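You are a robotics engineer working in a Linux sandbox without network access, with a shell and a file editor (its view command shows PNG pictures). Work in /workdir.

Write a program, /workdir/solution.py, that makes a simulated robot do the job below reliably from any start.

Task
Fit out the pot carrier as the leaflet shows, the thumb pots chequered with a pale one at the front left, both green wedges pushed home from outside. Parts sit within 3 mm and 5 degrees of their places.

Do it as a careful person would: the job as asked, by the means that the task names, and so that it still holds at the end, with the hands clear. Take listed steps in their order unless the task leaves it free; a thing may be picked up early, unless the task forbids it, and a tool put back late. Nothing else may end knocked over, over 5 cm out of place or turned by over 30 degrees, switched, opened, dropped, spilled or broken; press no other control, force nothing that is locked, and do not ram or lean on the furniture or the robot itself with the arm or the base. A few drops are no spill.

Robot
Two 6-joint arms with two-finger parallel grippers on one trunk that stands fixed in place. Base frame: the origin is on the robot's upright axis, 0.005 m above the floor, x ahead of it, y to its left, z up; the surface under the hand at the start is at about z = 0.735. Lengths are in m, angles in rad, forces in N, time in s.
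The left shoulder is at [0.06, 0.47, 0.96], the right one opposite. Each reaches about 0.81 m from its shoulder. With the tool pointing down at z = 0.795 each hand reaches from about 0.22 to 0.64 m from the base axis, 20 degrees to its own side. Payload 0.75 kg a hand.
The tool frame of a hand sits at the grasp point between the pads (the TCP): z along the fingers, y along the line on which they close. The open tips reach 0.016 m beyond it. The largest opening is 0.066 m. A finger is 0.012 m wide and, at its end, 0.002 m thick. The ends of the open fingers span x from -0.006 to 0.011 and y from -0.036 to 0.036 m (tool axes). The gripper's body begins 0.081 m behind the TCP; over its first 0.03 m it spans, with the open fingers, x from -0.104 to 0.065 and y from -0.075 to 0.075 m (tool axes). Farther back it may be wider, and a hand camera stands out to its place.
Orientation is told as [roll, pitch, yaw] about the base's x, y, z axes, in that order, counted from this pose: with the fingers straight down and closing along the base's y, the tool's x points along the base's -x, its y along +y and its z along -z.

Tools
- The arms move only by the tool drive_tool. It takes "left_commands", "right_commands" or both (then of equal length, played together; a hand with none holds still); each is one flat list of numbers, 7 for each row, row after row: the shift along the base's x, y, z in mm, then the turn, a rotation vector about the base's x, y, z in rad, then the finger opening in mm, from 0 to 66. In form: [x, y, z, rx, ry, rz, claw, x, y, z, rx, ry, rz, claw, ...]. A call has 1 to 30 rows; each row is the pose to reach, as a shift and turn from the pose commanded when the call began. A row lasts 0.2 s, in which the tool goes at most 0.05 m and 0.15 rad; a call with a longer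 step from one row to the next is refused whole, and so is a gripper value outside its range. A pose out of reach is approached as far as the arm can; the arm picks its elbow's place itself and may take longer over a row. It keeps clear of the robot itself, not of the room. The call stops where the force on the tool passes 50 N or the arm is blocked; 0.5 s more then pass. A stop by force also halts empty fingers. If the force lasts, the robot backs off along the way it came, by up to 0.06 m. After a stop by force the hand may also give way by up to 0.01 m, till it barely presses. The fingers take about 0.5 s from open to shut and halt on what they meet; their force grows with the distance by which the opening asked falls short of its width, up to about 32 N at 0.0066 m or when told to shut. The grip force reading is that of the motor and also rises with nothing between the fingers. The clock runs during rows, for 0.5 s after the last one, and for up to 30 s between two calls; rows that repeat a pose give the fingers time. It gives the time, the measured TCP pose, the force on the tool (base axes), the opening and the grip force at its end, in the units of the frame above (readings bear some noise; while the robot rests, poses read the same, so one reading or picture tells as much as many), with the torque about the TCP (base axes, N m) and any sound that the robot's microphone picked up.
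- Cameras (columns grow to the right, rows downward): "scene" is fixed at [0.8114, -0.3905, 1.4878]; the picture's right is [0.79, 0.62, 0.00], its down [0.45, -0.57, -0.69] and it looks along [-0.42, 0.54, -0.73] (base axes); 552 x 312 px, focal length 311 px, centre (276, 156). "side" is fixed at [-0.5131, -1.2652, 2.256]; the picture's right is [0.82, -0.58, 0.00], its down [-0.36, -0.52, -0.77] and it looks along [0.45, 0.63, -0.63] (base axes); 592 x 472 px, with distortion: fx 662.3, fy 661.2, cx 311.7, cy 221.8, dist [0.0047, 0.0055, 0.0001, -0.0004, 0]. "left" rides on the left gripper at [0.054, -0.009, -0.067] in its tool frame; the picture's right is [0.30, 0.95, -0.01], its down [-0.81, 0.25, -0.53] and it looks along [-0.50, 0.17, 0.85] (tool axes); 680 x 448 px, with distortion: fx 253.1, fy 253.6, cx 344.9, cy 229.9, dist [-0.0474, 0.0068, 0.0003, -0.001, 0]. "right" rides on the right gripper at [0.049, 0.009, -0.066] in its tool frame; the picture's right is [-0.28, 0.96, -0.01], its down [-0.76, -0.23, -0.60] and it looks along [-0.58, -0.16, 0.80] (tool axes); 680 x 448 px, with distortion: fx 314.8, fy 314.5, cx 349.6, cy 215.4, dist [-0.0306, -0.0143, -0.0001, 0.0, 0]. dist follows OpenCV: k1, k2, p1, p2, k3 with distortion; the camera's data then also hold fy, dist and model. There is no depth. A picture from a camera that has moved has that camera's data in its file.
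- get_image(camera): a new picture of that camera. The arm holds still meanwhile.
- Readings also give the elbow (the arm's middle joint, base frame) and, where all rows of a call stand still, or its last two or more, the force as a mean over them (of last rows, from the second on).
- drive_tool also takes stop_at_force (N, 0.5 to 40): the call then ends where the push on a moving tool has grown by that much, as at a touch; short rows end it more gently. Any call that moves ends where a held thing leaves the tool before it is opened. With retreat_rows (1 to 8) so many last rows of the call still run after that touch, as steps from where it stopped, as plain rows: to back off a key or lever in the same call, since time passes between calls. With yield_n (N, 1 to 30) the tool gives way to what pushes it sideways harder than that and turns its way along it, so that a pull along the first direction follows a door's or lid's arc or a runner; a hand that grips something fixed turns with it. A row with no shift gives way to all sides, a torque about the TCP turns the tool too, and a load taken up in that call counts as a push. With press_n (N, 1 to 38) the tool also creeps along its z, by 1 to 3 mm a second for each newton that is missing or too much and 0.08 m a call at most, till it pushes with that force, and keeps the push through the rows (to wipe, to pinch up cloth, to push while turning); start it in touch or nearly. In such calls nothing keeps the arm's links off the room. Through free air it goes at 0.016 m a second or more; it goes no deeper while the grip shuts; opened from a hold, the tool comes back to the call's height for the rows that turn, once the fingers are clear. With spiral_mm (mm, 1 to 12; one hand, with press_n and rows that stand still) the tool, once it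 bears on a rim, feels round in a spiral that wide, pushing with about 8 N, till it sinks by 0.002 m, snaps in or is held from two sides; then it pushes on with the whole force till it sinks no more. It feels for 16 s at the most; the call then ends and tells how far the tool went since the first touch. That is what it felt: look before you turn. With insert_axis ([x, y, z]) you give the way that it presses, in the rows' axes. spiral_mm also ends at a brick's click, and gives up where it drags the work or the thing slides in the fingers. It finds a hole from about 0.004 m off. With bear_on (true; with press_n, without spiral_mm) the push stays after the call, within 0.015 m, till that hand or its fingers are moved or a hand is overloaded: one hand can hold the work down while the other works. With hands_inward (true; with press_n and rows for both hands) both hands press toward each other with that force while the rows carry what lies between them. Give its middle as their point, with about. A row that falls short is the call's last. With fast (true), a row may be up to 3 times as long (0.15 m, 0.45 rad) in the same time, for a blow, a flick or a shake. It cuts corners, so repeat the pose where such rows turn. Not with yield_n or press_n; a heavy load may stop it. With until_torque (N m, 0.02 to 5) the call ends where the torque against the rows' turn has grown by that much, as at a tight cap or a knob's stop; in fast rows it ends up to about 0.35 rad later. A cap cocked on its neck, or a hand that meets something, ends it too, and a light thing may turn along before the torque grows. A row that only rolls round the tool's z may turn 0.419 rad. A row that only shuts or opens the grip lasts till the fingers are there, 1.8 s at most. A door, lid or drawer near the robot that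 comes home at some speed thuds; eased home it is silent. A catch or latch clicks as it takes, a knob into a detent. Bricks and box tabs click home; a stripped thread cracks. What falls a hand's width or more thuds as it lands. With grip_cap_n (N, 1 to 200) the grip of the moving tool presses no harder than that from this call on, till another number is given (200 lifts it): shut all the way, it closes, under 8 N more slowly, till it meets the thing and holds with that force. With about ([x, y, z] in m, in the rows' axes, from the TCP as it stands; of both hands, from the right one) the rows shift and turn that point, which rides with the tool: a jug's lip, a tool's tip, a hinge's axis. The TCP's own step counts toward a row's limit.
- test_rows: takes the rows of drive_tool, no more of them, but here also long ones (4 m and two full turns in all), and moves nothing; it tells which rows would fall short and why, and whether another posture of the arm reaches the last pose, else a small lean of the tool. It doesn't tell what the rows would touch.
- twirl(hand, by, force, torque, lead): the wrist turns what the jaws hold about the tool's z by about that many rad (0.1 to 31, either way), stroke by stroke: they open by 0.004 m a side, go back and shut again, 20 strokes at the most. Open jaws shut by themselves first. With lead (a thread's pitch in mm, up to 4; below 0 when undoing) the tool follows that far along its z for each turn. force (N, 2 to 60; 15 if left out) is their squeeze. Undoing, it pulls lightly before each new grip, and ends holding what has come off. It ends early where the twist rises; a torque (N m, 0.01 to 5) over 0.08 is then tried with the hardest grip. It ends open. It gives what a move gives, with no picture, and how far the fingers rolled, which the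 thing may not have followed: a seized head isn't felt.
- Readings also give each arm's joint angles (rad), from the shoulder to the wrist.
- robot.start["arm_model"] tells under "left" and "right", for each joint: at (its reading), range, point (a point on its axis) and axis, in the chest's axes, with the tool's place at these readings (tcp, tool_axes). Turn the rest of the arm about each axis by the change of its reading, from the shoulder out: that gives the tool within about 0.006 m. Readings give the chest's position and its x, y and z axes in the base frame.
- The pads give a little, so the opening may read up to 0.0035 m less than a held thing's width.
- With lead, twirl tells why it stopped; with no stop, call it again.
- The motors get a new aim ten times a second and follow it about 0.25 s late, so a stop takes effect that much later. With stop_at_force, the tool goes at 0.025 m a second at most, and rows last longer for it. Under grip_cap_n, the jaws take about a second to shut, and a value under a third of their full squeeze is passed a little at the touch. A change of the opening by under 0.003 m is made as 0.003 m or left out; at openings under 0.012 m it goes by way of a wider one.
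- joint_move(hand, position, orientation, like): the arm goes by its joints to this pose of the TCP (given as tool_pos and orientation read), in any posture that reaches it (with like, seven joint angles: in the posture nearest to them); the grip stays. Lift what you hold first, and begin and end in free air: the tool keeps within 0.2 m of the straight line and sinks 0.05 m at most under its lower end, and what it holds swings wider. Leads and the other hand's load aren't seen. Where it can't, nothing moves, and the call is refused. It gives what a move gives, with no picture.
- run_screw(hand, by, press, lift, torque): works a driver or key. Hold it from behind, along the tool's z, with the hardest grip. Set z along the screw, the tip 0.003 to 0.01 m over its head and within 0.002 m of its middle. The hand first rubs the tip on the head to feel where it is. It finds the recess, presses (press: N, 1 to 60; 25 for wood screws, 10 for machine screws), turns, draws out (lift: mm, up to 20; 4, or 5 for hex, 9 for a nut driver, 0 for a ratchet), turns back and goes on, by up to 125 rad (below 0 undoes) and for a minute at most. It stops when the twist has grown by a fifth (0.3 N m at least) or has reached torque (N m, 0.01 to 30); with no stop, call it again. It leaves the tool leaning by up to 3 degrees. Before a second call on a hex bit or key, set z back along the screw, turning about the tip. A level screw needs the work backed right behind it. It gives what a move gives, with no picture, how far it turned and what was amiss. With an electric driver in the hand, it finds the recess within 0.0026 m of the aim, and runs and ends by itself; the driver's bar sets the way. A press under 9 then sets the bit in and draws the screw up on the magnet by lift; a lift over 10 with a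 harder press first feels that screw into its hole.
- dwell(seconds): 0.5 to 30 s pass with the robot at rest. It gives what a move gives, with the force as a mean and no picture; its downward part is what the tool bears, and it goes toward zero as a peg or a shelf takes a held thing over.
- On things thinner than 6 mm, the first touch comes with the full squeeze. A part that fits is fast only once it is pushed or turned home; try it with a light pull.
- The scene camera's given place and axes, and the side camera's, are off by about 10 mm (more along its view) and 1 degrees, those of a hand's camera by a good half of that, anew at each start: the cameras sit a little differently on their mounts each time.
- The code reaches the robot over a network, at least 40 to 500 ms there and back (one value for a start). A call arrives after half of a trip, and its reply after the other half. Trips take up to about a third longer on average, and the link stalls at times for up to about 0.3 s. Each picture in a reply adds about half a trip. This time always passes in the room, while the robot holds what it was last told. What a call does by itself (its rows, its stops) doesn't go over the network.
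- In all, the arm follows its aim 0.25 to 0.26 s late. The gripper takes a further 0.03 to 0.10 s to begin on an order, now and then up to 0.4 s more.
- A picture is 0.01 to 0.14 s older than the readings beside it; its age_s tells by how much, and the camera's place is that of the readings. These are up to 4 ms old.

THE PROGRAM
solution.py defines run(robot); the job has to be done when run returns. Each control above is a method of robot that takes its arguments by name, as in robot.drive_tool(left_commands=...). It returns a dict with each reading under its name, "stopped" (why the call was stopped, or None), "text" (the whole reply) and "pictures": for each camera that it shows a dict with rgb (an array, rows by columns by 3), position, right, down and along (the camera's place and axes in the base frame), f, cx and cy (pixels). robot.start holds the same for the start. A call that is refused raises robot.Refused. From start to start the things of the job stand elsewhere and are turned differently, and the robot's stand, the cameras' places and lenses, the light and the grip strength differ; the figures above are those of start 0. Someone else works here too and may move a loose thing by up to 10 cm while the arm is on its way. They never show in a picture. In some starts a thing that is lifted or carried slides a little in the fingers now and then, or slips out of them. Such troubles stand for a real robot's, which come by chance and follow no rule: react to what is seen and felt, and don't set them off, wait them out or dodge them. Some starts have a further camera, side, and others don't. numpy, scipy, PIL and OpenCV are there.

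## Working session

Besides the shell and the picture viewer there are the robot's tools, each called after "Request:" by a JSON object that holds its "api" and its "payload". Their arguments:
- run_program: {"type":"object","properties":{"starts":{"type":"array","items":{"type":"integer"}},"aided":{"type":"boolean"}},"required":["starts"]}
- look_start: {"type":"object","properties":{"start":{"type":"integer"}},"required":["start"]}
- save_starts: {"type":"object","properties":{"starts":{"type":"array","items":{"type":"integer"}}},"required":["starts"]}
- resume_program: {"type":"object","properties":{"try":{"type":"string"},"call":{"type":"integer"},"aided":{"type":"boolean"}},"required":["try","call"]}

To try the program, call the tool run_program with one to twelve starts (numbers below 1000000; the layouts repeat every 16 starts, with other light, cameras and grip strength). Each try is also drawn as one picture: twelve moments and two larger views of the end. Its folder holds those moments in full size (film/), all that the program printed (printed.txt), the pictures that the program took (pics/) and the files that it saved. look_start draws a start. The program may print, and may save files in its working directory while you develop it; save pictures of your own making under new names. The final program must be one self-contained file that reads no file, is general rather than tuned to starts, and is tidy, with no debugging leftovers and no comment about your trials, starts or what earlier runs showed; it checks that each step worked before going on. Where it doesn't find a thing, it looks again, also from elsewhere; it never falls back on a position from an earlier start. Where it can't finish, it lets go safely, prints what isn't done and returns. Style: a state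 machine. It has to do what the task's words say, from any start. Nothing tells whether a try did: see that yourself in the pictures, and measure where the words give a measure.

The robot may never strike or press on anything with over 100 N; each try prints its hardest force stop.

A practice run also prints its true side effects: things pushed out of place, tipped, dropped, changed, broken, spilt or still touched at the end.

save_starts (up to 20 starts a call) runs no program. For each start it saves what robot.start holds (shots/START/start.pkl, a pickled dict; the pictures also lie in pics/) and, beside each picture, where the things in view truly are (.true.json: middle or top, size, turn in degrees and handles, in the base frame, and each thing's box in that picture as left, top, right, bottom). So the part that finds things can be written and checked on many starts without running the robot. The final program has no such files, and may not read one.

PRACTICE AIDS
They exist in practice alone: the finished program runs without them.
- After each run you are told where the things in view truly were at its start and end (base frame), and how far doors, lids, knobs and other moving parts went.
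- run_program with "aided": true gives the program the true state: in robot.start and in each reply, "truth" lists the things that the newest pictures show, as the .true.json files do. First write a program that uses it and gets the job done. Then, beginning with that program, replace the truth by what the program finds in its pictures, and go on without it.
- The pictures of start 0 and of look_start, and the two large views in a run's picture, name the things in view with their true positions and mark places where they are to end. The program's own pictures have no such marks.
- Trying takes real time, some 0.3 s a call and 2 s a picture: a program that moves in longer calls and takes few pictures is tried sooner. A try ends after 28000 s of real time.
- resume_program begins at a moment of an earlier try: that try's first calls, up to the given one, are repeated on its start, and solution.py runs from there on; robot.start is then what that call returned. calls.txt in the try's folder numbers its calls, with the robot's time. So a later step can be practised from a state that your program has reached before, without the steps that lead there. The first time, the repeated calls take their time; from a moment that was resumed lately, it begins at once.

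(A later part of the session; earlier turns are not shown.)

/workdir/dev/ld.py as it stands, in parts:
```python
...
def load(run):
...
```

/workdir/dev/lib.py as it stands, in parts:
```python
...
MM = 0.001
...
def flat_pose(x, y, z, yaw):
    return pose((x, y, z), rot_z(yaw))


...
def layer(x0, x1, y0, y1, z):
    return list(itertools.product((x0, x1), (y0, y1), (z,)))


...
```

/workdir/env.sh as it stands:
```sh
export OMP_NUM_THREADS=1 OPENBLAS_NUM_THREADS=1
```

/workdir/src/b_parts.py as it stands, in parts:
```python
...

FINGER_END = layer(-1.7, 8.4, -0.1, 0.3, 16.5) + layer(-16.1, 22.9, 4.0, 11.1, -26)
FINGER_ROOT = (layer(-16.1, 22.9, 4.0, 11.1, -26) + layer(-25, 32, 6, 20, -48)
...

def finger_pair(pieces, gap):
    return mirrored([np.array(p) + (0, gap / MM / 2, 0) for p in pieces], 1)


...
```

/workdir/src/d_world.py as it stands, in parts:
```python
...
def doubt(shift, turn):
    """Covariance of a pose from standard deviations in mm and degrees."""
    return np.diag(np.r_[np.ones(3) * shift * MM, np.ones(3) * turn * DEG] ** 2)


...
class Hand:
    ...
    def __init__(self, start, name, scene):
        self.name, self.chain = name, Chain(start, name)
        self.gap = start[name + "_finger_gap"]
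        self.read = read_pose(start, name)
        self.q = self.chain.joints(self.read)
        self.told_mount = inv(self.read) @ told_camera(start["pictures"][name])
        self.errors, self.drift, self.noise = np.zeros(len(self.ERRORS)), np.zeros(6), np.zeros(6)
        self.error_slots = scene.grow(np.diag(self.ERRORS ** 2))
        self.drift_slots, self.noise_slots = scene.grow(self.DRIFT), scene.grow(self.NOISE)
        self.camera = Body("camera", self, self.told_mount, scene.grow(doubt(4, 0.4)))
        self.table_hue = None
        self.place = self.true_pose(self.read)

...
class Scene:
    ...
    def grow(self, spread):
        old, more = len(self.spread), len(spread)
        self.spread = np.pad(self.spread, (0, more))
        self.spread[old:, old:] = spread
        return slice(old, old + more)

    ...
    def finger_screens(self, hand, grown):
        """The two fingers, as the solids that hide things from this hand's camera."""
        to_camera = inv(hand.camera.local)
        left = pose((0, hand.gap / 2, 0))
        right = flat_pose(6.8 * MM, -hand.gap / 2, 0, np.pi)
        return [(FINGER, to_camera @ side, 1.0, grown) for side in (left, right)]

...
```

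```bash
cd /workdir && cat dev/base0.py dev/ld.py dev/build.py dev/mont.py dev/t_fing.py dev/grip1.py dev/grip2.py; cat solution.py | tail -50
```

```text
import numpy as np, pickle, time
from scipy.spatial.transform import Rotation as Rot
np.set_printoptions(suppress=True,linewidth=200)
R0=np.diag([-1.,1,-1])
def ori2R(o): return Rot.from_euler('xyz',o).as_matrix()@R0
def rz(a): c,s=np.cos(a),np.sin(a); return np.array([[c,-s,0],[s,c,0],[0,0,1.]])
def ry(a): c,s=np.cos(a),np.sin(a); return np.array([[c,0,s],[0,1.,0],[-s,0,c]])
def rx(a): c,s=np.cos(a),np.sin(a); return np.array([[1.,0,0],[0,c,-s],[0,s,c]])
SH={'left':np.array([0.0602,0.4699,0.9598]),'right':np.array([0.0602,-0.4701,0.9598])}
UP=np.hypot(.3,.06);UO=np.arctan2(.06,.3);FO=.3;HA=.1997
LO=np.array([-3.05,-1.81,.035,-3.05,-1.83,-3.05]);HI=np.array([3.05,1.22,3.1,3.05,2.199,3.05])
def fk(h,q):
    A=rz(q[0]);B=A@ry(q[1]+q[2]);R=B@rz(q[3])@ry(q[4])@rz(q[5])
    return SH[h]+A@ry(q[1]+UO)[:,2]*UP+B[:,2]*FO+R[:,2]*HA,R
def ik(h,p,R):
    w=p-R[:,2]*HA-SH[h];a=np.arctan2(w[1],w[0]);r=np.hypot(w[0],w[1]);d=np.linalg.norm(w)
    c=(d*d-UP*UP-FO*FO)/(2*UP*FO)
    if c>1: return None
    e=np.arccos(c);u=np.arctan2(r,w[2])-np.arctan2(FO*np.sin(e),UP+FO*np.cos(e))
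    M=(rz(a)@ry(u+e)).T@R
    return np.array([a,u-UO,e+UO,np.arctan2(M[1,2],M[0,2]),np.arccos(np.clip(M[2,2],-1,1)),np.arctan2(M[2,1],-M[2,0])])
LOG=[]
def call(robot,name,tag='',**kw):
    t=time.time();r=getattr(robot,name)(**kw)
    e={k:v for k,v in r.items() if k!='pictures'}
    e['pictures']={c:{k:v for k,v in p.items() if k!='rgb'} for c,p in r.get('pictures',{}).items()}
    e.update(call=name,kw=kw,tag=tag,wall=time.time()-t);LOG.append(e);return r
class Arm:
    def __init__(s,robot,hand):
        s.robot=robot;s.hand=hand;s.last=robot.start
        s.p,s.R=s.meas();s.claw=66
        c=robot.start['pictures'][hand]
        s.Rc=s.R.T@np.array([c['right'],c['down'],c['along']]).T;s.pc=s.R.T@(c['position']-s.p)
    def meas(s):
        return np.array(s.last[s.hand+'_tool_pos']),ori2R(s.last[s.hand+'_orientation'])
    def go(s,p,o=None,claw=None,step=0.04,hold=0,tag='',quiet=False,**kw):
        p=np.array(p,float);R=s.R if o is None else (ori2R(o) if len(np.ravel(o))==3 else o)
        if claw is not None: s.claw=claw
        d=p-s.p;rv=Rot.from_matrix(R@s.R.T).as_rotvec()
        n=int(max(1,np.ceil(np.linalg.norm(d)/step),np.ceil(np.linalg.norm(rv)/0.13)))
        q0=ik(s.hand,s.p,s.R)
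        for i in range(1,n+1):
            q=ik(s.hand,s.p+d*i/n,Rot.from_rotvec(rv*i/n).as_matrix()@s.R)
            if q is None or q[2]<.4 or (q<LO+.03).any() or (q>HI-.03).any() or abs(q-q0).max()>1:
                print('SKIP',tag,p.round(3),q);return None
            q0=q
        rows=[]
        for i in list(range(1,n+1))+[n]*hold: rows+=list(d*1000*i/n)+list(rv*i/n)+[s.claw]
        r=call(s.robot,'drive_tool',tag,**{s.hand+'_commands':[float(x) for x in rows]},**kw)
        s.last=r;s.p=p;s.R=R;LOG[-1].update(cp=p,cR=R,hand=s.hand)
        mp,mR=s.meas()
        if not quiet: print(s.hand,tag,p.round(3),'err mm',((mp-p)*1000).round(1),'dq',((ik(s.hand,mp,mR)-q)*1000).round(1),r['stopped'],r['text'][:r['text'].find('time:')])
        return r
    def look(s,tgt,dist,yaw,tilt,tag='',roll=0):
        "camera looks at tgt along azimuth yaw, tilt from vertical"
        ray=s.Rc@np.array([0,-.25,1]);ray/=np.linalg.norm(ray)
        a=np.arctan2(-ray[0],ray[2])
        R=rz(yaw)@rx(roll)@ry(a-tilt)@R0
        p=np.array(tgt)-R@ray*dist-R@s.pc
        if s.go(p,R,tag=tag,hold=1) is not None: s.snap(tag)
    def snap(s,tag=''):
        call(s.robot,'get_image',tag,camera=s.hand)
def save():
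    pickle.dump(LOG,open('log.pkl','wb'))
import pickle,glob,sys,numpy as np,cv2
sys.path.insert(0,'/workdir/dev')
def load(run):
    d=glob.glob(f'/workdir/runs/{run:03d}_*')[0]
    L=pickle.load(open(d+'/log.pkl','rb'))
    fs=[f for f in sorted(glob.glob(d+'/pics/*.png'),key=lambda f:int(f.split('/')[-1].split('_')[0])) if not f.split('/')[-1].startswith('000')]
    k=0;last=None
    for e in L:
        if e['call']=='get_image':
            e['file']=fs[k];k+=1;e['last']=last
        elif 'time' in e: last=e
    return L
def pic(e):
    c=e['kw']['camera'];p=dict(e['pictures'][c]);p['rgb']=cv2.imread(e['file'])[:,:,::-1].copy();return p
import glob,sys
def source(extra=()):
    return ''.join(open(f).read() for f in sorted(glob.glob('/workdir/src/*.py'))+list(extra))
if __name__=='__main__':
    open('/workdir/dev/lib.py','w').write(source())
    if len(sys.argv)>1: open('/workdir/solution.py','w').write(source([a for a in sys.argv[1:] if a!='final']))
import sys
from PIL import Image, ImageDraw
# mont.py out cols scale rot files...
out,cols,sc,rot=sys.argv[1],int(sys.argv[2]),float(sys.argv[3]),int(sys.argv[4])
fs=sys.argv[5:]
ims=[Image.open(f).convert('RGB').rotate(rot) for f in fs]
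w,h=int(ims[0].width*sc),int(ims[0].height*sc)
W=Image.new('RGB',(w*cols,h*((len(ims)+cols-1)//cols)))
for i,im in enumerate(ims):
    im=im.resize((w,h),Image.LANCZOS); ImageDraw.Draw(im).text((3,3),fs[i].split('/')[-1],fill=(255,255,0))
    W.paste(im,(w*(i%cols),h*(i//cols)))
W.save(out)
import sys,pickle,time;sys.path.insert(0,'dev')
from lib import *
np.set_printoptions(suppress=True,linewidth=200)
ims=[]
for s in list(range(18))+[19,32]:
    st=pickle.load(open(f'shots/{s}/start.pkl','rb'));sc=Scene(st)
    for h in HANDS:
        t=time.time();p=sc.take_in(h,st['pictures'][h]);f=sc.see_fingers(p);H=sc.hands[h]
        print(s,h[0],'%.2f'%f.share,(offset(H.told_mount,H.camera.local)*1000).round(0),np.round(p.table_hue,2),'%.1f'%p.grain,end=' | ')
        if s in(1,4,8,9,12,13) and h=='left':
            im=np.clip(p.colour*1.3,0,255).astype(np.uint8);g=np.stack(np.meshgrid(np.arange(680),np.arange(448)),-1);r=p.rays(g);m=np.zeros(len(r),bool)
            for S,T,k,gr in p.fingers: m|=S.hit(inv(T)[:3,3],apply(inv(T),r),gr)<1
            im[p.table>.5]=(0,0,90);im[p.green>.5]=(0,255,0)
            cv2.drawContours(im,cv2.findContours(m.reshape(448,680).astype(np.uint8),1,1)[0],-1,(255,0,255),2);ims.append(cv2.resize(im,None,fx=.7,fy=.7,interpolation=cv2.INTER_AREA))
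    print('%.2f'%(time.time()-t))
cv2.imwrite('v/a.png',np.vstack([np.hstack(ims[:3]),np.hstack(ims[3:])])[:,:,::-1])
from parts1 import *
xr=np.load('dev/xr.npy');vs=views('grip','right',xr)
def tool(e):
    Tt=pose(e['last']['left_tool_pos'],B.ori2R(e['last']['left_orientation']));return pose(*B.fk('left',B.ik('left',Tt[:3,3],Tt[:3,:3])+xl[:6]))
def model(g):
    f=[layer(-2,7,0,1.3,16)+layer(-17.5,22.5,1.5,12.5,-26),layer(-17.5,22.5,1.5,12.5,-26)+layer(-29,34,3,21,-52)+layer(-29,34,3,23,-62),box(-22,27,-3,23,-90,-62)]
    f=[np.array(p)+[0,g/2,0] for p in f]
    return Solid(mirrored(f,1)+[box(-30,35,-75,75,-100,-88),box(-22,27,-25,25,-160,-100),box(-104,-55,-23,23,-140,-98),box(44,66,-19,1,-84,-62)])
ims=[]
for i in (1,7,4,14):
    v=vs[i];v.rgb=((v.rgb/255.)**.5*255).astype(np.uint8);T=tool(v.e);ims.append(overlay(v,[(model(v.e['last']['left_finger_gap']*1000),T)],2,(*v.proj(apply(T,[0,0,-.07])),240,300)))
grid(ims,4,'v/a.png')
from parts1 import *
xr=np.load('dev/xr.npy');vs=views('grip','right',xr)
def tool(e):
    Tt=pose(e['last']['left_tool_pos'],B.ori2R(e['last']['left_orientation']));return pose(*B.fk('left',B.ik('left',Tt[:3,3],Tt[:3,:3])+xl[:6]))
vs=[v for i,v in enumerate(vs) if i<10 or i==14]
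def fing(g): return Solid(mirrored([np.array(layer(-2,8.3,0,1.6,16.3)+layer(-16.3,22.7,3.9,14,-26))+[0,g/2,0]],1))
for v in vs: v.tl=tool(v.e);v.S=fing(v.e['last']['left_finger_gap']*1000)
x=np.zeros(6);x[0]=.009
for r in (14,10,8,6,4,3):
    obs=[]
    for v in vs:
        v.T=nudged(v.Tp,x);i,uv,n=visible(v,v.S,v.tl,2);d,w=meas(v,uv,n,r);obs.append((v,apply(v.tl,v.S.points[i]),uv+n*d[:,None],n,w*(w>.9)))
    res=least_squares(lambda x:np.concatenate([((v.proj(P,nudged(v.Tp,x))-t)*n).sum(1)*w for v,P,t,n,w in obs]+[x[3:]/.005]),x,loss='cauchy',f_scale=r*.2,x_scale=.01);x=res.x
print(x.round(4))
xs,ys,zs=np.arange(-120,90.,2),np.arange(-90,90.,2),np.arange(-160,20.,2)
G=np.stack(np.meshgrid(xs,ys,zs,indexing='ij'),-1);P=G.reshape(-1,3)*MM;ok=np.ones(len(P),bool)
for v in vs[:10]:
    uv=v.proj(apply(v.tl,P)).round().astype(int);ins=(uv[:,0]>=0)&(uv[:,0]<680)&(uv[:,1]>=0)&(uv[:,1]<448)
    m=cv2.dilate((v.F.max(2)<90).astype(np.uint8),np.ones((3,3)))>0
    ok[ins]&=m[uv[ins,1],uv[ins,0]]
ok=ok.reshape(G.shape[:3])
for k in range(len(zs)-1,-1,-4):
    a=ok[:,:,k];o=a[:,ys>28]
    if a.any(): print(zs[k],'x',xs[a.any(1)][[0,-1]],'y',ys[a.any(0)][[0,-1]],'x at y>28',xs[o.any(1)][[0,-1]] if o.any() else'','y at x<-60',ys[a[xs<-60].any(0)][[0,-1]] if a[xs<-60].any() else '','y at x>48',ys[a[xs>48].any(0)][[0,-1]] if a[xs>48].any() else '')
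                print('SKIP',tag,p.round(3),q);return None
            q0=q
        rows=[]
        for i in list(range(1,n+1))+[n]*hold: rows+=list(d*1000*i/n)+list(rv*i/n)+[s.claw]
        r=call(s.robot,'drive_tool',tag,**{s.hand+'_commands':[float(x) for x in rows]},**kw)
        s.last=r;s.p=p;s.R=R;LOG[-1].update(cp=p,cR=R,hand=s.hand)
        mp,mR=s.meas()
        if not quiet: print(s.hand,tag,p.round(3),'err mm',((mp-p)*1000).round(1),'dq',((ik(s.hand,mp,mR)-q)*1000).round(1),r['stopped'],r['text'][:r['text'].find('time:')])
        return r
    def look(s,tgt,dist,yaw,tilt,tag='',roll=0):
        "camera looks at tgt along azimuth yaw, tilt from vertical"
        ray=s.Rc@np.array([0,-.25,1]);ray/=np.linalg.norm(ray)
        a=np.arctan2(-ray[0],ray[2])
        R=rz(yaw)@rx(roll)@ry(a-tilt)@R0
        p=np.array(tgt)-R@ray*dist-R@s.pc
        if s.go(p,R,tag=tag,hold=1) is not None: s.snap(tag)
    def snap(s,tag=''):
        call(s.robot,'get_image',tag,camera=s.hand)
def save():
    pickle.dump(LOG,open('log.pkl','wb'))
def run(robot):
    L=Arm(robot,'left');R=Arm(robot,'right')
    import builtins
    g=Arm.go
    Arm.go=lambda s,*a,**k: g(s,*a,**{**k,'quiet':True})
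    d=np.radians
    L.go([0.3,0.45,1.0],[0,0,0])
    C=np.array([0.472,0.152,0.775])
    for yaw,tilt,dist,roll in [(40,35,.33,0),(60,50,.36,0),(90,40,.33,0),(90,50,.4,0),(110,45,.36,0),(70,30,.33,.4),(70,45,.33,-.3),(20,25,.36,.5),(-20,0,.36,.6),(130,30,.38,-.5)]:
        R.look(C,dist,d(yaw),d(tilt),'car',roll)
    R.go([0.3,-0.15,0.95],[0,0,0.8])
    P=np.array([0.318,-0.135,0.775])
    for yaw,tilt,dist in [(77,0,.16),(77,30,.16),(77,60,.18),(32,40,.16),(-13,40,.16),(-13,10,.15),(-55,30,.16),(50,20,.15),(122,35,.16),(167,30,.16),(190,10,.16)]:
        R.look(P,dist,d(yaw),d(tilt),'pot')
    R.go([0.3,-0.25,1.0],[0,0,1])
    for tag,P,vs in [('wedge',[.291,.239,.739],[(0,0,.13),(0,25,.13),(-45,40,.13),(-90,40,.13),(-135,30,.13),(-180,20,.15),(-60,0,.14),(50,25,.13),(90,20,.13)]),
                     ('handle',[.359,.172,.745],[(0,0,.26),(-40,20,.26),(-90,30,.28),(0,30,.24)]),
                     ('sign',[.284,.447,.77],[(0,10,.22),(0,25,.17),(50,30,.17),(110,30,.17),(165,45,.18),(80,5,.17)]),
                     ('div',[.451,.384,.754],[(80,25,.27),(40,30,.27),(0,20,.27),(-60,30,.24),(-90,40,.22)]),
                     ('short',[.332,.482,.75],[(-80,20,.2),(-150,40,.17),(-120,50,.17),(0,15,.18),(40,25,.18)])]:
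        L.go([L.p[0],L.p[1],.93],L.R)
        for yaw,tilt,dist in vs: L.look(P,dist,d(yaw),d(tilt),tag)
    L.go([0.34,0.2,1.0],[0,0,0])
    L.go([0.34,0.06,0.98],[0,0,0])
    R.look([0.34,0.06,1.02],.2,d(70),d(75),'grip')
    for yaw in (-20,-50,-80,-110,-140,-170,-200,-100,10,40,70,100):
        L.go(L.p,[0,0,d(yaw)],hold=1);R.snap('grip')
    L.go(L.p,[0,0,d(70)],claw=0,hold=3);R.snap('grip')
    L.go(L.p,[0,0,d(-20)],claw=0,hold=3);R.snap('grip')
    save()
```

View /workdir/start0/pics/000_scene.png

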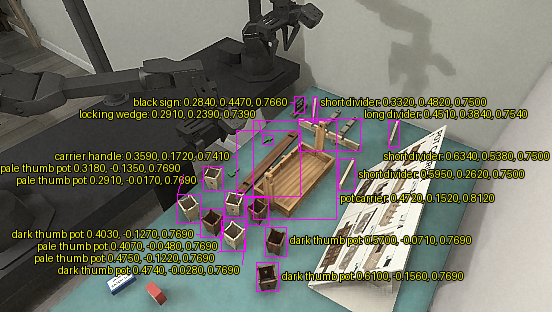

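View /workdir/start0/pics/000_left.png

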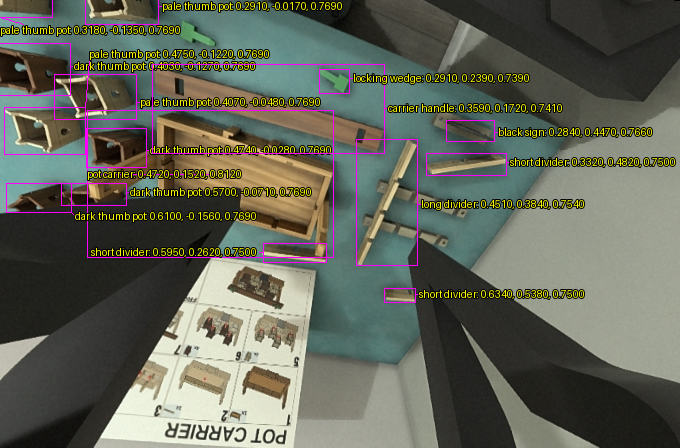

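```bash
cd /workdir && head -60 dev/alltruth.txt; ls runs/003 runs/003/* | head -40; ls v | head -80
```

```text
--- 0 ['scene', 'right', 'left', 'side'] [0.3343, 0.2507, 1.0867] [0.3488, -0.0437, 0.9581] [('scene', (312, 552), 310.8), ('right', (448, 680), 314.8), ('left', (448, 680), 253.1), ('side', (472, 592), 662.3)] [ 0.8114 -0.3905  1.4878]
   black sign [0.284, 0.447, 0.766] [0.059, 0.004, 0.055] -89.0 0 [0.739, 0.794] 
   carrier handle [0.359, 0.172, 0.741] [0.329, 0.033, 0.012] -86.0 0 [0.735, 0.747] 
   dark thumb pot [0.403, -0.127, 0.769] [0.042, 0.044, 0.067] -84.0 0 [0.735, 0.802] 
   dark thumb pot [0.474, -0.028, 0.769] [0.042, 0.044, 0.067] -89.0 0 [0.735, 0.802] 
   dark thumb pot [0.57, -0.071, 0.769] [0.042, 0.044, 0.067] -164.0 0 [0.735, 0.802] 
   dark thumb pot [0.61, -0.156, 0.769] [0.042, 0.044, 0.067] -42.0 0 [0.735, 0.802] 
   locking wedge [0.291, 0.239, 0.739] [0.042, 0.02, 0.009] -98.0 0 [0.735, 0.744] 
   long divider [0.451, 0.384, 0.754] [0.242, 0.008, 0.029] 1.0 0 [0.739, 0.768] 
   pale thumb pot [0.291, -0.017, 0.769] [0.042, 0.044, 0.067] -68.0 0 [0.735, 0.802] 
   pale thumb pot [0.318, -0.135, 0.769] [0.042, 0.044, 0.067] 77.0 0 [0.735, 0.802] 
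   pale thumb pot [0.407, -0.048, 0.769] [0.042, 0.044, 0.067] -67.0 0 [0.735, 0.802] 
   pale thumb pot [0.475, -0.122, 0.769] [0.042, 0.044, 0.067] -89.0 0 [0.735, 0.802] 
   pot carrier [0.472, 0.152, 0.812] [0.273, 0.141, 0.153] -90.0 0 [0.735, 0.888] 
   short divider [0.332, 0.482, 0.75] [0.12, 0.008, 0.029] 118.0 0 [0.735, 0.764] 
   short divider [0.595, 0.262, 0.75] [0.12, 0.008, 0.029] -81.0 0 [0.735, 0.764] 
   short divider [0.634, 0.538, 0.75] [0.12, 0.008, 0.029] -79.0 0 [0.735, 0.764] 
--- 1 ['scene', 'right', 'left', 'side'] [0.3688, 0.2666, 1.0067] [0.3411, -0.088, 1.021] [('scene', (312, 552), 428.6), ('right', (448, 680), 285.4), ('left', (448, 680), 314.3), ('side', (472, 592), 655.8)] [-0.1981 -0.6284  2.1192]
   black sign [0.389, 0.477, 0.767] [0.057, 0.004, 0.053] -95.0 0 [0.74, 0.794] 
   carrier handle [0.429, 0.205, 0.742] [0.32, 0.032, 0.011] -92.0 0 [0.737, 0.748] 
   dark thumb pot [0.338, -0.078, 0.769] [0.041, 0.042, 0.065] -103.0 0 [0.737, 0.802] 
   dark thumb pot [0.393, 0.0, 0.769] [0.041, 0.042, 0.065] 68.0 0 [0.737, 0.802] 
   dark thumb pot [0.472, -0.163, 0.769] [0.041, 0.042, 0.065] -90.0 0 [0.737, 0.802] 
   dark thumb pot [0.591, -0.088, 0.769] [0.041, 0.042, 0.065] -96.0 0 [0.737, 0.802] 
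   locking wedge [0.516, 0.352, 0.741] [0.041, 0.019, 0.009] -83.0 0 [0.737, 0.745] 
   long divider [0.548, 0.395, 0.755] [0.235, 0.008, 0.029] -5.0 0 [0.741, 0.769] 
   pale thumb pot [0.476, -0.069, 0.769] [0.041, 0.042, 0.065] -109.0 0 [0.737, 0.802] 
   pale thumb pot [0.528, -0.017, 0.769] [0.041, 0.042, 0.065] -1.0 0 [0.737, 0.802] 
   pale thumb pot [0.542, -0.193, 0.769] [0.041, 0.042, 0.065] -88.0 0 [0.737, 0.802] 
   pale thumb pot [0.641, -0.003, 0.769] [0.041, 0.042, 0.065] -86.0 0 [0.737, 0.802] 
   pot carrier [0.541, 0.16, 0.811] [0.266, 0.138, 0.149] -91.0 0 [0.737, 0.886] 
   short divider [0.645, 0.495, 0.751] [0.117, 0.008, 0.029] -77.0 0 [0.737, 0.765] 
   short divider [0.675, 0.356, 0.751] [0.117, 0.008, 0.029] -8.0 0 [0.737, 0.765] 
   short divider [0.759, 0.444, 0.751] [0.117, 0.008, 0.029] 170.0 0 [0.737, 0.765] 
--- 2 ['scene', 'right', 'left', 'side'] [0.3268, 0.3533, 1.0724] [0.2859, -0.0355, 1.051] [('scene', (312, 552), 389.8), ('right', (448, 680), 299.5), ('left', (448, 680), 246.0), ('side', (472, 592), 502.4)] [-0.1563 -0.2469  1.5019]
   black sign [0.294, 0.512, 0.78] [0.059, 0.004, 0.055] -97.0 0 [0.752, 0.807] 
   carrier handle [0.325, 0.226, 0.754] [0.33, 0.033, 0.012] -99.0 0 [0.748, 0.76] 
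   dark thumb pot [0.244, -0.094, 0.782] [0.042, 0.044, 0.067] -140.0 0 [0.748, 0.816] 
   dark thumb pot [0.246, 0.006, 0.782] [0.042, 0.044, 0.067] -74.0 0 [0.748, 0.816] 
   dark thumb pot [0.347, -0.032, 0.782] [0.042, 0.044, 0.067] -96.0 0 [0.748, 0.816] 
   dark thumb pot [0.351, 0.036, 0.782] [0.042, 0.044, 0.067] -110.0 0 [0.748, 0.816] 
   locking wedge [0.267, 0.285, 0.753] [0.042, 0.02, 0.009] -94.0 0 [0.748, 0.757] 
   long divider [0.45, 0.425, 0.767] [0.242, 0.008, 0.029] -7.0 0 [0.752, 0.782] 
   pale thumb pot [0.327, -0.11, 0.782] [0.042, 0.044, 0.067] 168.0 0 [0.748, 0.816] 
   pale thumb pot [0.409, -0.037, 0.782] [0.042, 0.044, 0.067] -98.0 0 [0.748, 0.816] 
   pale thumb pot [0.517, 0.051, 0.782] [0.042, 0.044, 0.067] -83.0 0 [0.748, 0.816] 
   pale thumb pot [0.554, -0.124, 0.782] [0.042, 0.044, 0.067] -104.0 0 [0.748, 0.816] 
   pot carrier [0.471, 0.221, 0.825] [0.274, 0.142, 0.154] -118.0 0 [0.748, 0.902] 
   short divider [0.381, 0.587, 0.763] [0.121, 0.008, 0.029] 114.0 0 [0.748, 0.778] 
   short divider [0.393, 0.476, 0.766] [0.121, 0.008, 0.029] 176.0 3 [0.748, 0.784] 
   short divider [0.615, 0.488, 0.763] [0.121, 0.008, 0.029] -145.0 0 [0.748, 0.778] 
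--- 3 ['scene', 'right', 'left', 'side'] [0.4241, 0.3548, 1.0528] [0.3516, -0.017, 0.9615] [('scene', (312, 552), 428.6), ('right', (448, 680), 301.8), ('left', (448, 680), 267.1), ('side', (472, 592), 476.0)] [-0.1476 -0.4133  1.8506]
   black sign [0.3, 0.487, 0.769] [0.06, 0.004, 0.056] -97.0 0 [0.741, 0.797] 
   carrier handle [0.356, 0.206, 0.743] [0.334, 0.034, 0.012] -107.0 0 [0.737, 0.749] 
   dark thumb pot [0.242, -0.129, 0.771] [0.043, 0.044, 0.068] -70.0 0 [0.737, 0.805] 
   dark thumb pot [0.354, -0.117, 0.771] [0.043, 0.044, 0.068] 132.0 0 [0.737, 0.805] 
   dark thumb pot [0.354, -0.018, 0.771] [0.043, 0.044, 0.068] -102.0 0 [0.737, 0.805] 
   dark thumb pot [0.438, -0.108, 0.771] [0.043, 0.044, 0.068] -112.0 0 [0.737, 0.805] 
   locking wedge [0.289, 0.331, 0.741] [0.043, 0.02, 0.009] -84.0 0 [0.737, 0.746] 
   long divider [0.456, 0.4, 0.756] [0.245, 0.008, 0.03] -7.0 0 [0.741, 0.771] 
a.png
b.png
left.png
m0.png
m1.png
right.png
scene.pngls: cannot access 'runs/003': No such file or directory
ls: cannot access 'runs/003/*': No such file or directory
```

```bash
cd /workdir && . env.sh && ls runs/*; python3 - <<'E'
import sys;sys.path.insert(0,'dev')
from ld import *
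for r in (3,4):
    L=load(r);print(r,[(e['tag'],e['file'].split('/')[-1][:-4]) for e in L if 'file' in e])
E
```

```text
runs/002_start0:
calls.txt
film
film.png
log.pkl
pics
printed.txt
solution.py

runs/003_start0:
calls.txt
film
film.png
log.pkl
pics
printed.txt
solution.py

runs/004_start0:
calls.txt
film
film.png
log.pkl
pics
printed.txt
solution.py
3 [('car', '004_left'), ('car', '007_left'), ('car', '009_left'), ('car', '012_left'), ('car', '014_left'), ('car', '016_left'), ('car', '019_left'), ('car', '021_left'), ('car', '023_left'), ('car', '026_left'), ('car', '028_left'), ('car', '030_left'), ('car', '033_left'), ('car', '035_left'), ('car', '037_left'), ('car', '040_left'), ('car', '042_left'), ('holder', '046_left'), ('holder', '048_left'), ('holder', '051_left'), ('groove', '054_left'), ('post', '058_left'), ('post', '060_left'), ('post', '063_left'), ('post', '065_left'), ('finger', '070_left'), ('finger', '073_left'), ('finger', '075_left'), ('finger', '077_left'), ('finger', '080_left'), ('finger', '082_left'), ('ramp0', '089_left'), ('ramp0', '095_left'), ('ramp0', '100_left'), ('ramp0', '106_left'), ('ramp1', '112_left'), ('ramp1', '117_left'), ('ramp1', '123_left'), ('ramp1', '129_left'), ('ramp2', '134_left'), ('ramp2', '140_left'), ('ramp2', '145_left'), ('ramp2', '151_left'), ('ramp3', '156_left'), ('ramp3', '162_left'), ('ramp3', '167_left'), ('ramp3', '173_left'), ('ramp4', '178_left'), ('ramp4', '184_left'), ('ramp4', '189_left'), ('ramp4', '195_left'), ('ramp5', '200_left'), ('ramp5', '205_left'), ('ramp5', '211_left'), ('ramp5', '216_left')]
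4 [('car', '003_right'), ('car', '006_right'), ('car', '008_right'), ('car', '011_right'), ('car', '013_right'), ('pot', '017_right'), ('pot', '019_right'), ('pot', '021_right'), ('pot', '024_right'), ('pot', '026_right'), ('pot', '028_right'), ('pot', '031_right'), ('pot', '033_right'), ('pot', '036_right'), ('pot', '038_right'), ('pot', '040_right'), ('wedge', '045_left'), ('wedge', '048_left'), ('wedge', '050_left'), ('wedge', '053_left'), ('wedge', '055_left'), ('wedge', '057_left'), ('wedge', '060_left'), ('wedge', '063_left'), ('wedge', '065_left'), ('handle', '069_left'), ('handle', '071_left'), ('handle', '073_left'), ('handle', '076_left'), ('sign', '079_left'), ('sign', '081_left'), ('sign', '084_left'), ('sign', '087_left'), ('sign', '089_left'), ('div', '093_left'), ('div', '095_left'), ('div', '097_left'), ('div', '100_left'), ('div', '102_left'), ('short', '105_left'), ('short', '108_left'), ('short', '110_left'), ('short', '113_left'), ('short', '115_left'), ('grip', '120_right'), ('grip', '122_right'), ('grip', '124_right'), ('grip', '126_right'), ('grip', '129_right'), ('grip', '131_right'), ('grip', '133_right'), ('grip', '135_right'), ('grip', '138_right'), ('grip', '140_right'), ('grip', '142_right'), ('grip', '144_right'), ('grip', '147_right'), ('grip', '149_right'), ('grip', '151_right')]
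```

```bash
cd /workdir && . env.sh && P=runs/004_start0/pics; Q=runs/003_start0/pics; python3 dev/mont.py v/a.png 3 0.8 180 $P/003_right.png $P/017_right.png $P/048_left.png $P/081_left.png $P/093_left.png $P/120_right.png $P/126_right.png $Q/004_left.png $Q/046_left.png
```

```text
(no output)
```

View /workdir/v/a.png

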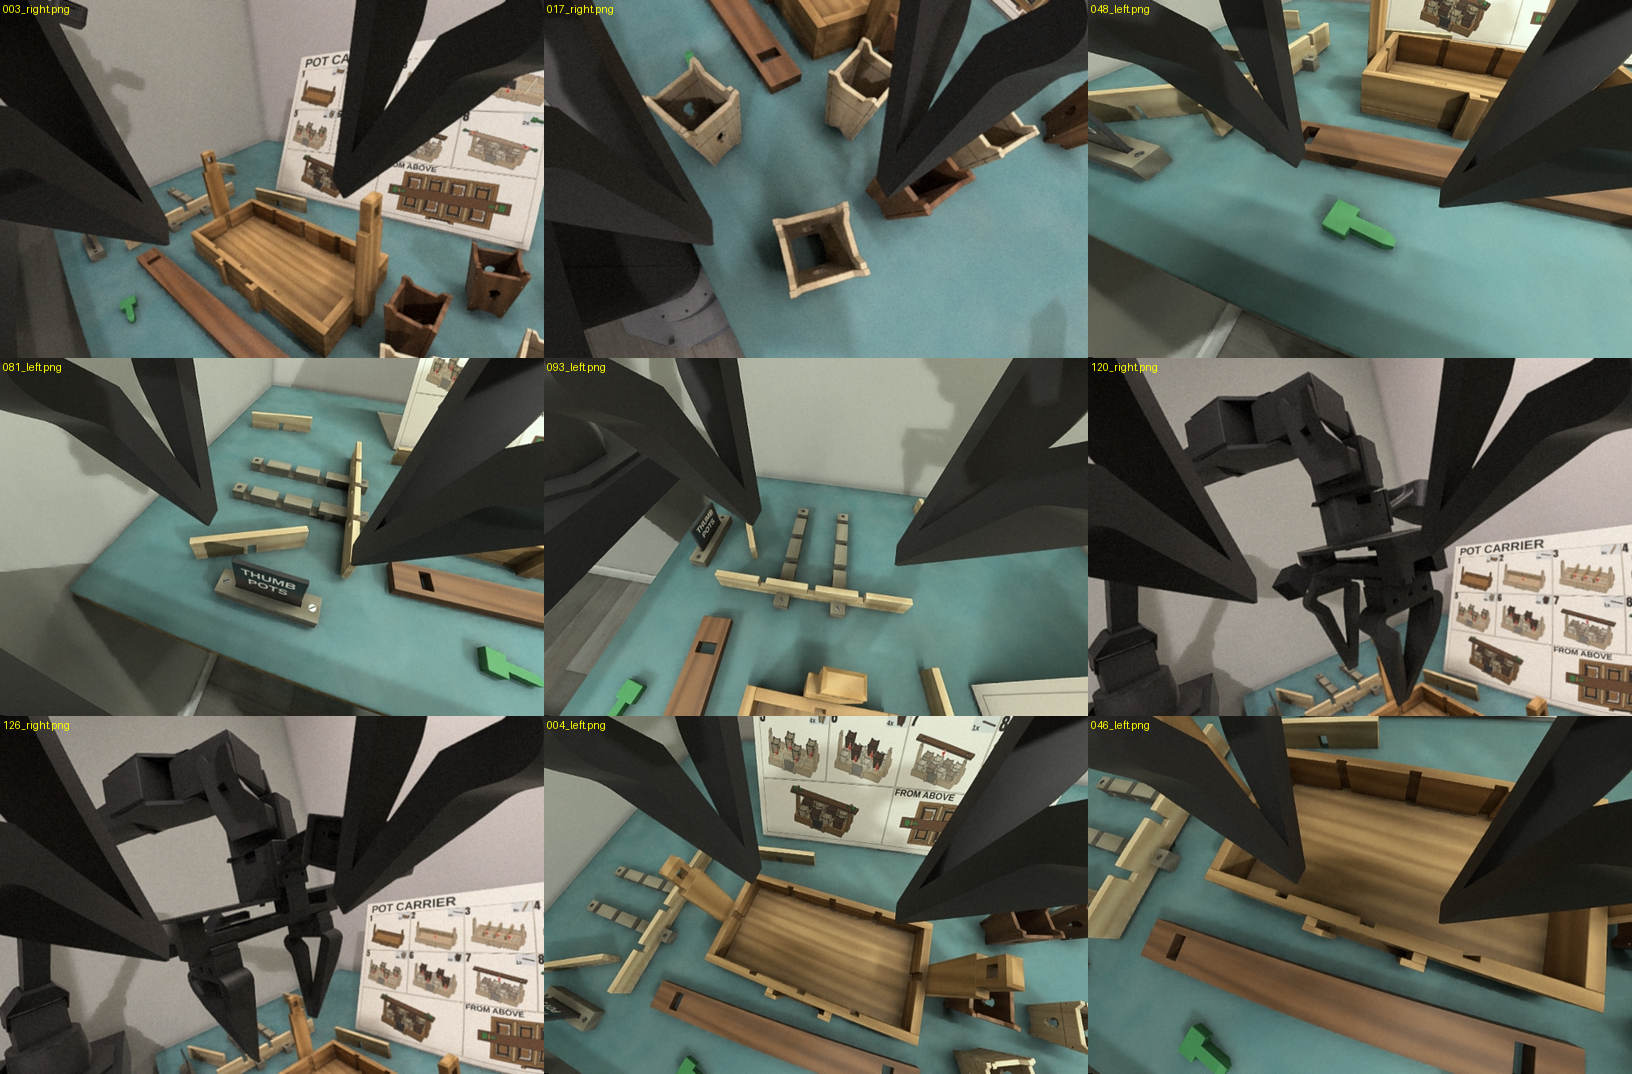

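```bash
cd /workdir && . env.sh && python3 - <<'E'
import re
s=open('src/b_parts.py').read()
a=s.index('FINGER_END =');b=s.index('def finger_pair')
s=s[:a]+'''FINGER_MIDDLE = 4.0
FINGER_END = layer(-0.9, 9.4, 0, 0.5, 16.1) + layer(-15.4, 22.9, 4.0, 10, -26)
FINGER_ROOT = (layer(-15.4, 22.9, 4.0, 11, -26) + layer(-25, 32, 6, 20, -48)
               + layer(-25, 32, 6, 23, -62))


'''+s[b:]
open('src/b_parts.py','w').write(s)
s=open('src/d_world.py').read()
s=s.replace('flat_pose(6.8 * MM,','flat_pose(2 * FINGER_MIDDLE * MM,').replace('scene.grow(doubt(4, 0.4))','scene.grow(doubt((3.5, 3.5, 6), 0.45))')
open('src/d_world.py','w').write(s)
E
python3 dev/build.py
python3 -c "
import pickle,json
st=pickle.load(open('shots/0/start.pkl','rb'));print(st.keys())
print(json.load(open('shots/0/pics/000_left.true.json')) if 0 else '')
import glob;print(glob.glob('shots/0/*')+glob.glob('shots/0/*/*'))
import sys;sys.path.insert(0,'dev')
from ld import *
L=load(4);e=[e for e in L if 'file' in e][0];print(e.keys());print(e['truth'])
print(e['pictures'])
print(e['last']['text'])
"
```

```text
dict_keys(['stopped', 'text', 'time', 'left_tool_pos', 'left_orientation', 'left_wrist_force', 'left_ft_torque', 'left_finger_gap', 'left_finger_force', 'left_joint angles', 'left_elbow', 'right_tool_pos', 'right_orientation', 'right_wrist_force', 'right_ft_torque', 'right_finger_gap', 'right_finger_force', 'right_joint angles', 'right_elbow', 'chest position', 'chest axes', 'pictures', 'arm_model'])

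['shots/0/start.pkl', 'shots/0/pics', 'shots/0/pics/000_scene.png', 'shots/0/pics/000_left.json', 'shots/0/pics/000_left.png', 'shots/0/pics/000_side.true.json', 'shots/0/pics/000_scene.json', 'shots/0/pics/000_scene.true.json', 'shots/0/pics/000_right.true.json', 'shots/0/pics/000_right.png', 'shots/0/pics/000_left.true.json', 'shots/0/pics/000_side.json', 'shots/0/pics/000_right.json', 'shots/0/pics/000_side.png']
dict_keys(['stopped', 'text', 'taken', 'truth', 'pictures', 'call', 'kw', 'tag', 'wall', 'file', 'last'])
[{'name': 'pot carrier', 'centre': [0.472, 0.152, 0.812], 'size': [0.273, 0.141, 0.153], 'yaw': -90.0, 'tilt': 0, 'foot_top_z': [0.735, 0.888]}, {'name': 'long divider', 'centre': [0.451, 0.384, 0.754], 'size': [0.242, 0.008, 0.029], 'yaw': 1.0, 'tilt': 0, 'foot_top_z': [0.739, 0.768]}, {'name': 'black sign', 'centre': [0.284, 0.447, 0.766], 'size': [0.059, 0.004, 0.055], 'yaw': -89.0, 'tilt': 0, 'foot_top_z': [0.739, 0.794]}, {'name': 'short divider', 'centre': [0.332, 0.482, 0.75], 'size': [0.12, 0.008, 0.029], 'yaw': 118.0, 'tilt': 0, 'foot_top_z': [0.735, 0.764]}, {'name': 'short divider', 'centre': [0.634, 0.538, 0.75], 'size': [0.12, 0.008, 0.029], 'yaw': -79.0, 'tilt': 0, 'foot_top_z': [0.735, 0.764]}, {'name': 'short divider', 'centre': [0.595, 0.262, 0.75], 'size': [0.12, 0.008, 0.029], 'yaw': -81.0, 'tilt': 0, 'foot_top_z': [0.735, 0.764]}, {'name': 'pale thumb pot', 'centre': [0.291, -0.017, 0.769], 'size': [0.042, 0.044, 0.067], 'yaw': -68.0, 'tilt': 0, 'foot_top_z': [0.735, 0.802]}, {'name': 'dark thumb pot', 'centre': [0.57, -0.071, 0.769], 'size': [0.042, 0.044, 0.067], 'yaw': -164.0, 'tilt': 0, 'foot_top_z': [0.735, 0.802]}, {'name': 'dark thumb pot', 'centre': [0.403, -0.127, 0.769], 'size': [0.042, 0.044, 0.067], 'yaw': -84.0, 'tilt': 0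, 'foot_top_z': [0.735, 0.802]}, {'name': 'pale thumb pot', 'centre': [0.407, -0.048, 0.769], 'size': [0.042, 0.044, 0.067], 'yaw': -67.0, 'tilt': 0, 'foot_top_z': [0.735, 0.802]}, {'name': 'pale thumb pot', 'centre': [0.475, -0.122, 0.769], 'size': [0.042, 0.044, 0.067], 'yaw': -89.0, 'tilt': 0, 'foot_top_z': [0.735, 0.802]}, {'name': 'dark thumb pot', 'centre': [0.474, -0.028, 0.769], 'size': [0.042, 0.044, 0.067], 'yaw': -89.0, 'tilt': 0, 'foot_top_z': [0.735, 0.802]}, {'name': 'dark thumb pot', 'centre': [0.61, -0.156, 0.769], 'size': [0.042, 0.044, 0.067], 'yaw': -42.0, 'tilt': 0, 'foot_top_z': [0.735, 0.802]}, {'name': 'pale thumb pot', 'centre': [0.318, -0.135, 0.769], 'size': [0.042, 0.044, 0.067], 'yaw': 77.0, 'tilt': 0, 'foot_top_z': [0.735, 0.802]}, {'name': 'carrier handle', 'centre': [0.359, 0.172, 0.741], 'size': [0.329, 0.033, 0.012], 'yaw': -86.0, 'tilt': 0, 'foot_top_z': [0.735, 0.747]}, {'name': 'locking wedge', 'centre': [0.291, 0.239, 0.739], 'size': [0.042, 0.02, 0.009], 'yaw': -98.0, 'tilt': 0, 'foot_top_z': [0.735, 0.744]}]
{'right': {'position': array([ 0.3059, -0.0673,  0.9983]), 'right': array([-0.711 ,  0.6863,  0.1534]), 'down': array([0.4249, 0.2455, 0.8713]), 'along': array([ 0.5603,  0.6847, -0.4661]), 'f': 314.8, 'cx': 349.6, 'cy': 215.4, 'fy': 314.5, 'dist': array([-0.0306, -0.0143, -0.0001,  0.    ,  0.    ]), 'model': 'radial', 'age_s': 0.017}}
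time: 4.5
left_tool_pos: [0.3, 0.4499, 1.001]
left_orientation: [-0.009, 0.007, 0.002]
left_wrist_force: [3.2, -0.4, 2.2]
left_ft_torque: [0.06, 0.14, 0.01]
left_finger_gap: 0.0659
left_finger_force: 0.1
left_joint angles: [0.077, -0.365, 0.0, 2.14, 0.009, 1.374, 0.075]
left_elbow: [0.009, 0.474, 1.261]
right_tool_pos: [0.3479, -0.0073, 0.9612]
right_orientation: [0.019, -0.455, 1.047]
right_wrist_force: [2.3, 4.7, 0.5]
right_ft_torque: [-0.08, 0.05, 0.01]
right_finger_gap: 0.0659
right_finger_force: 0.0
right_joint angles: [0.998, 0.382, 0.0, 1.443, 0.052, 0.864, -0.079]
right_elbow: [0.1501, -0.329, 1.216]
right joints allow a turn about the tool's z of: [3.142, -2.967]
chest position: [0.0002, -0.0001, 0.9598]
chest axes: [[1.0, 0.0, 0.0], [0.0, 1.0, 0.0], [0.0, 0.0, 1.0]]
```

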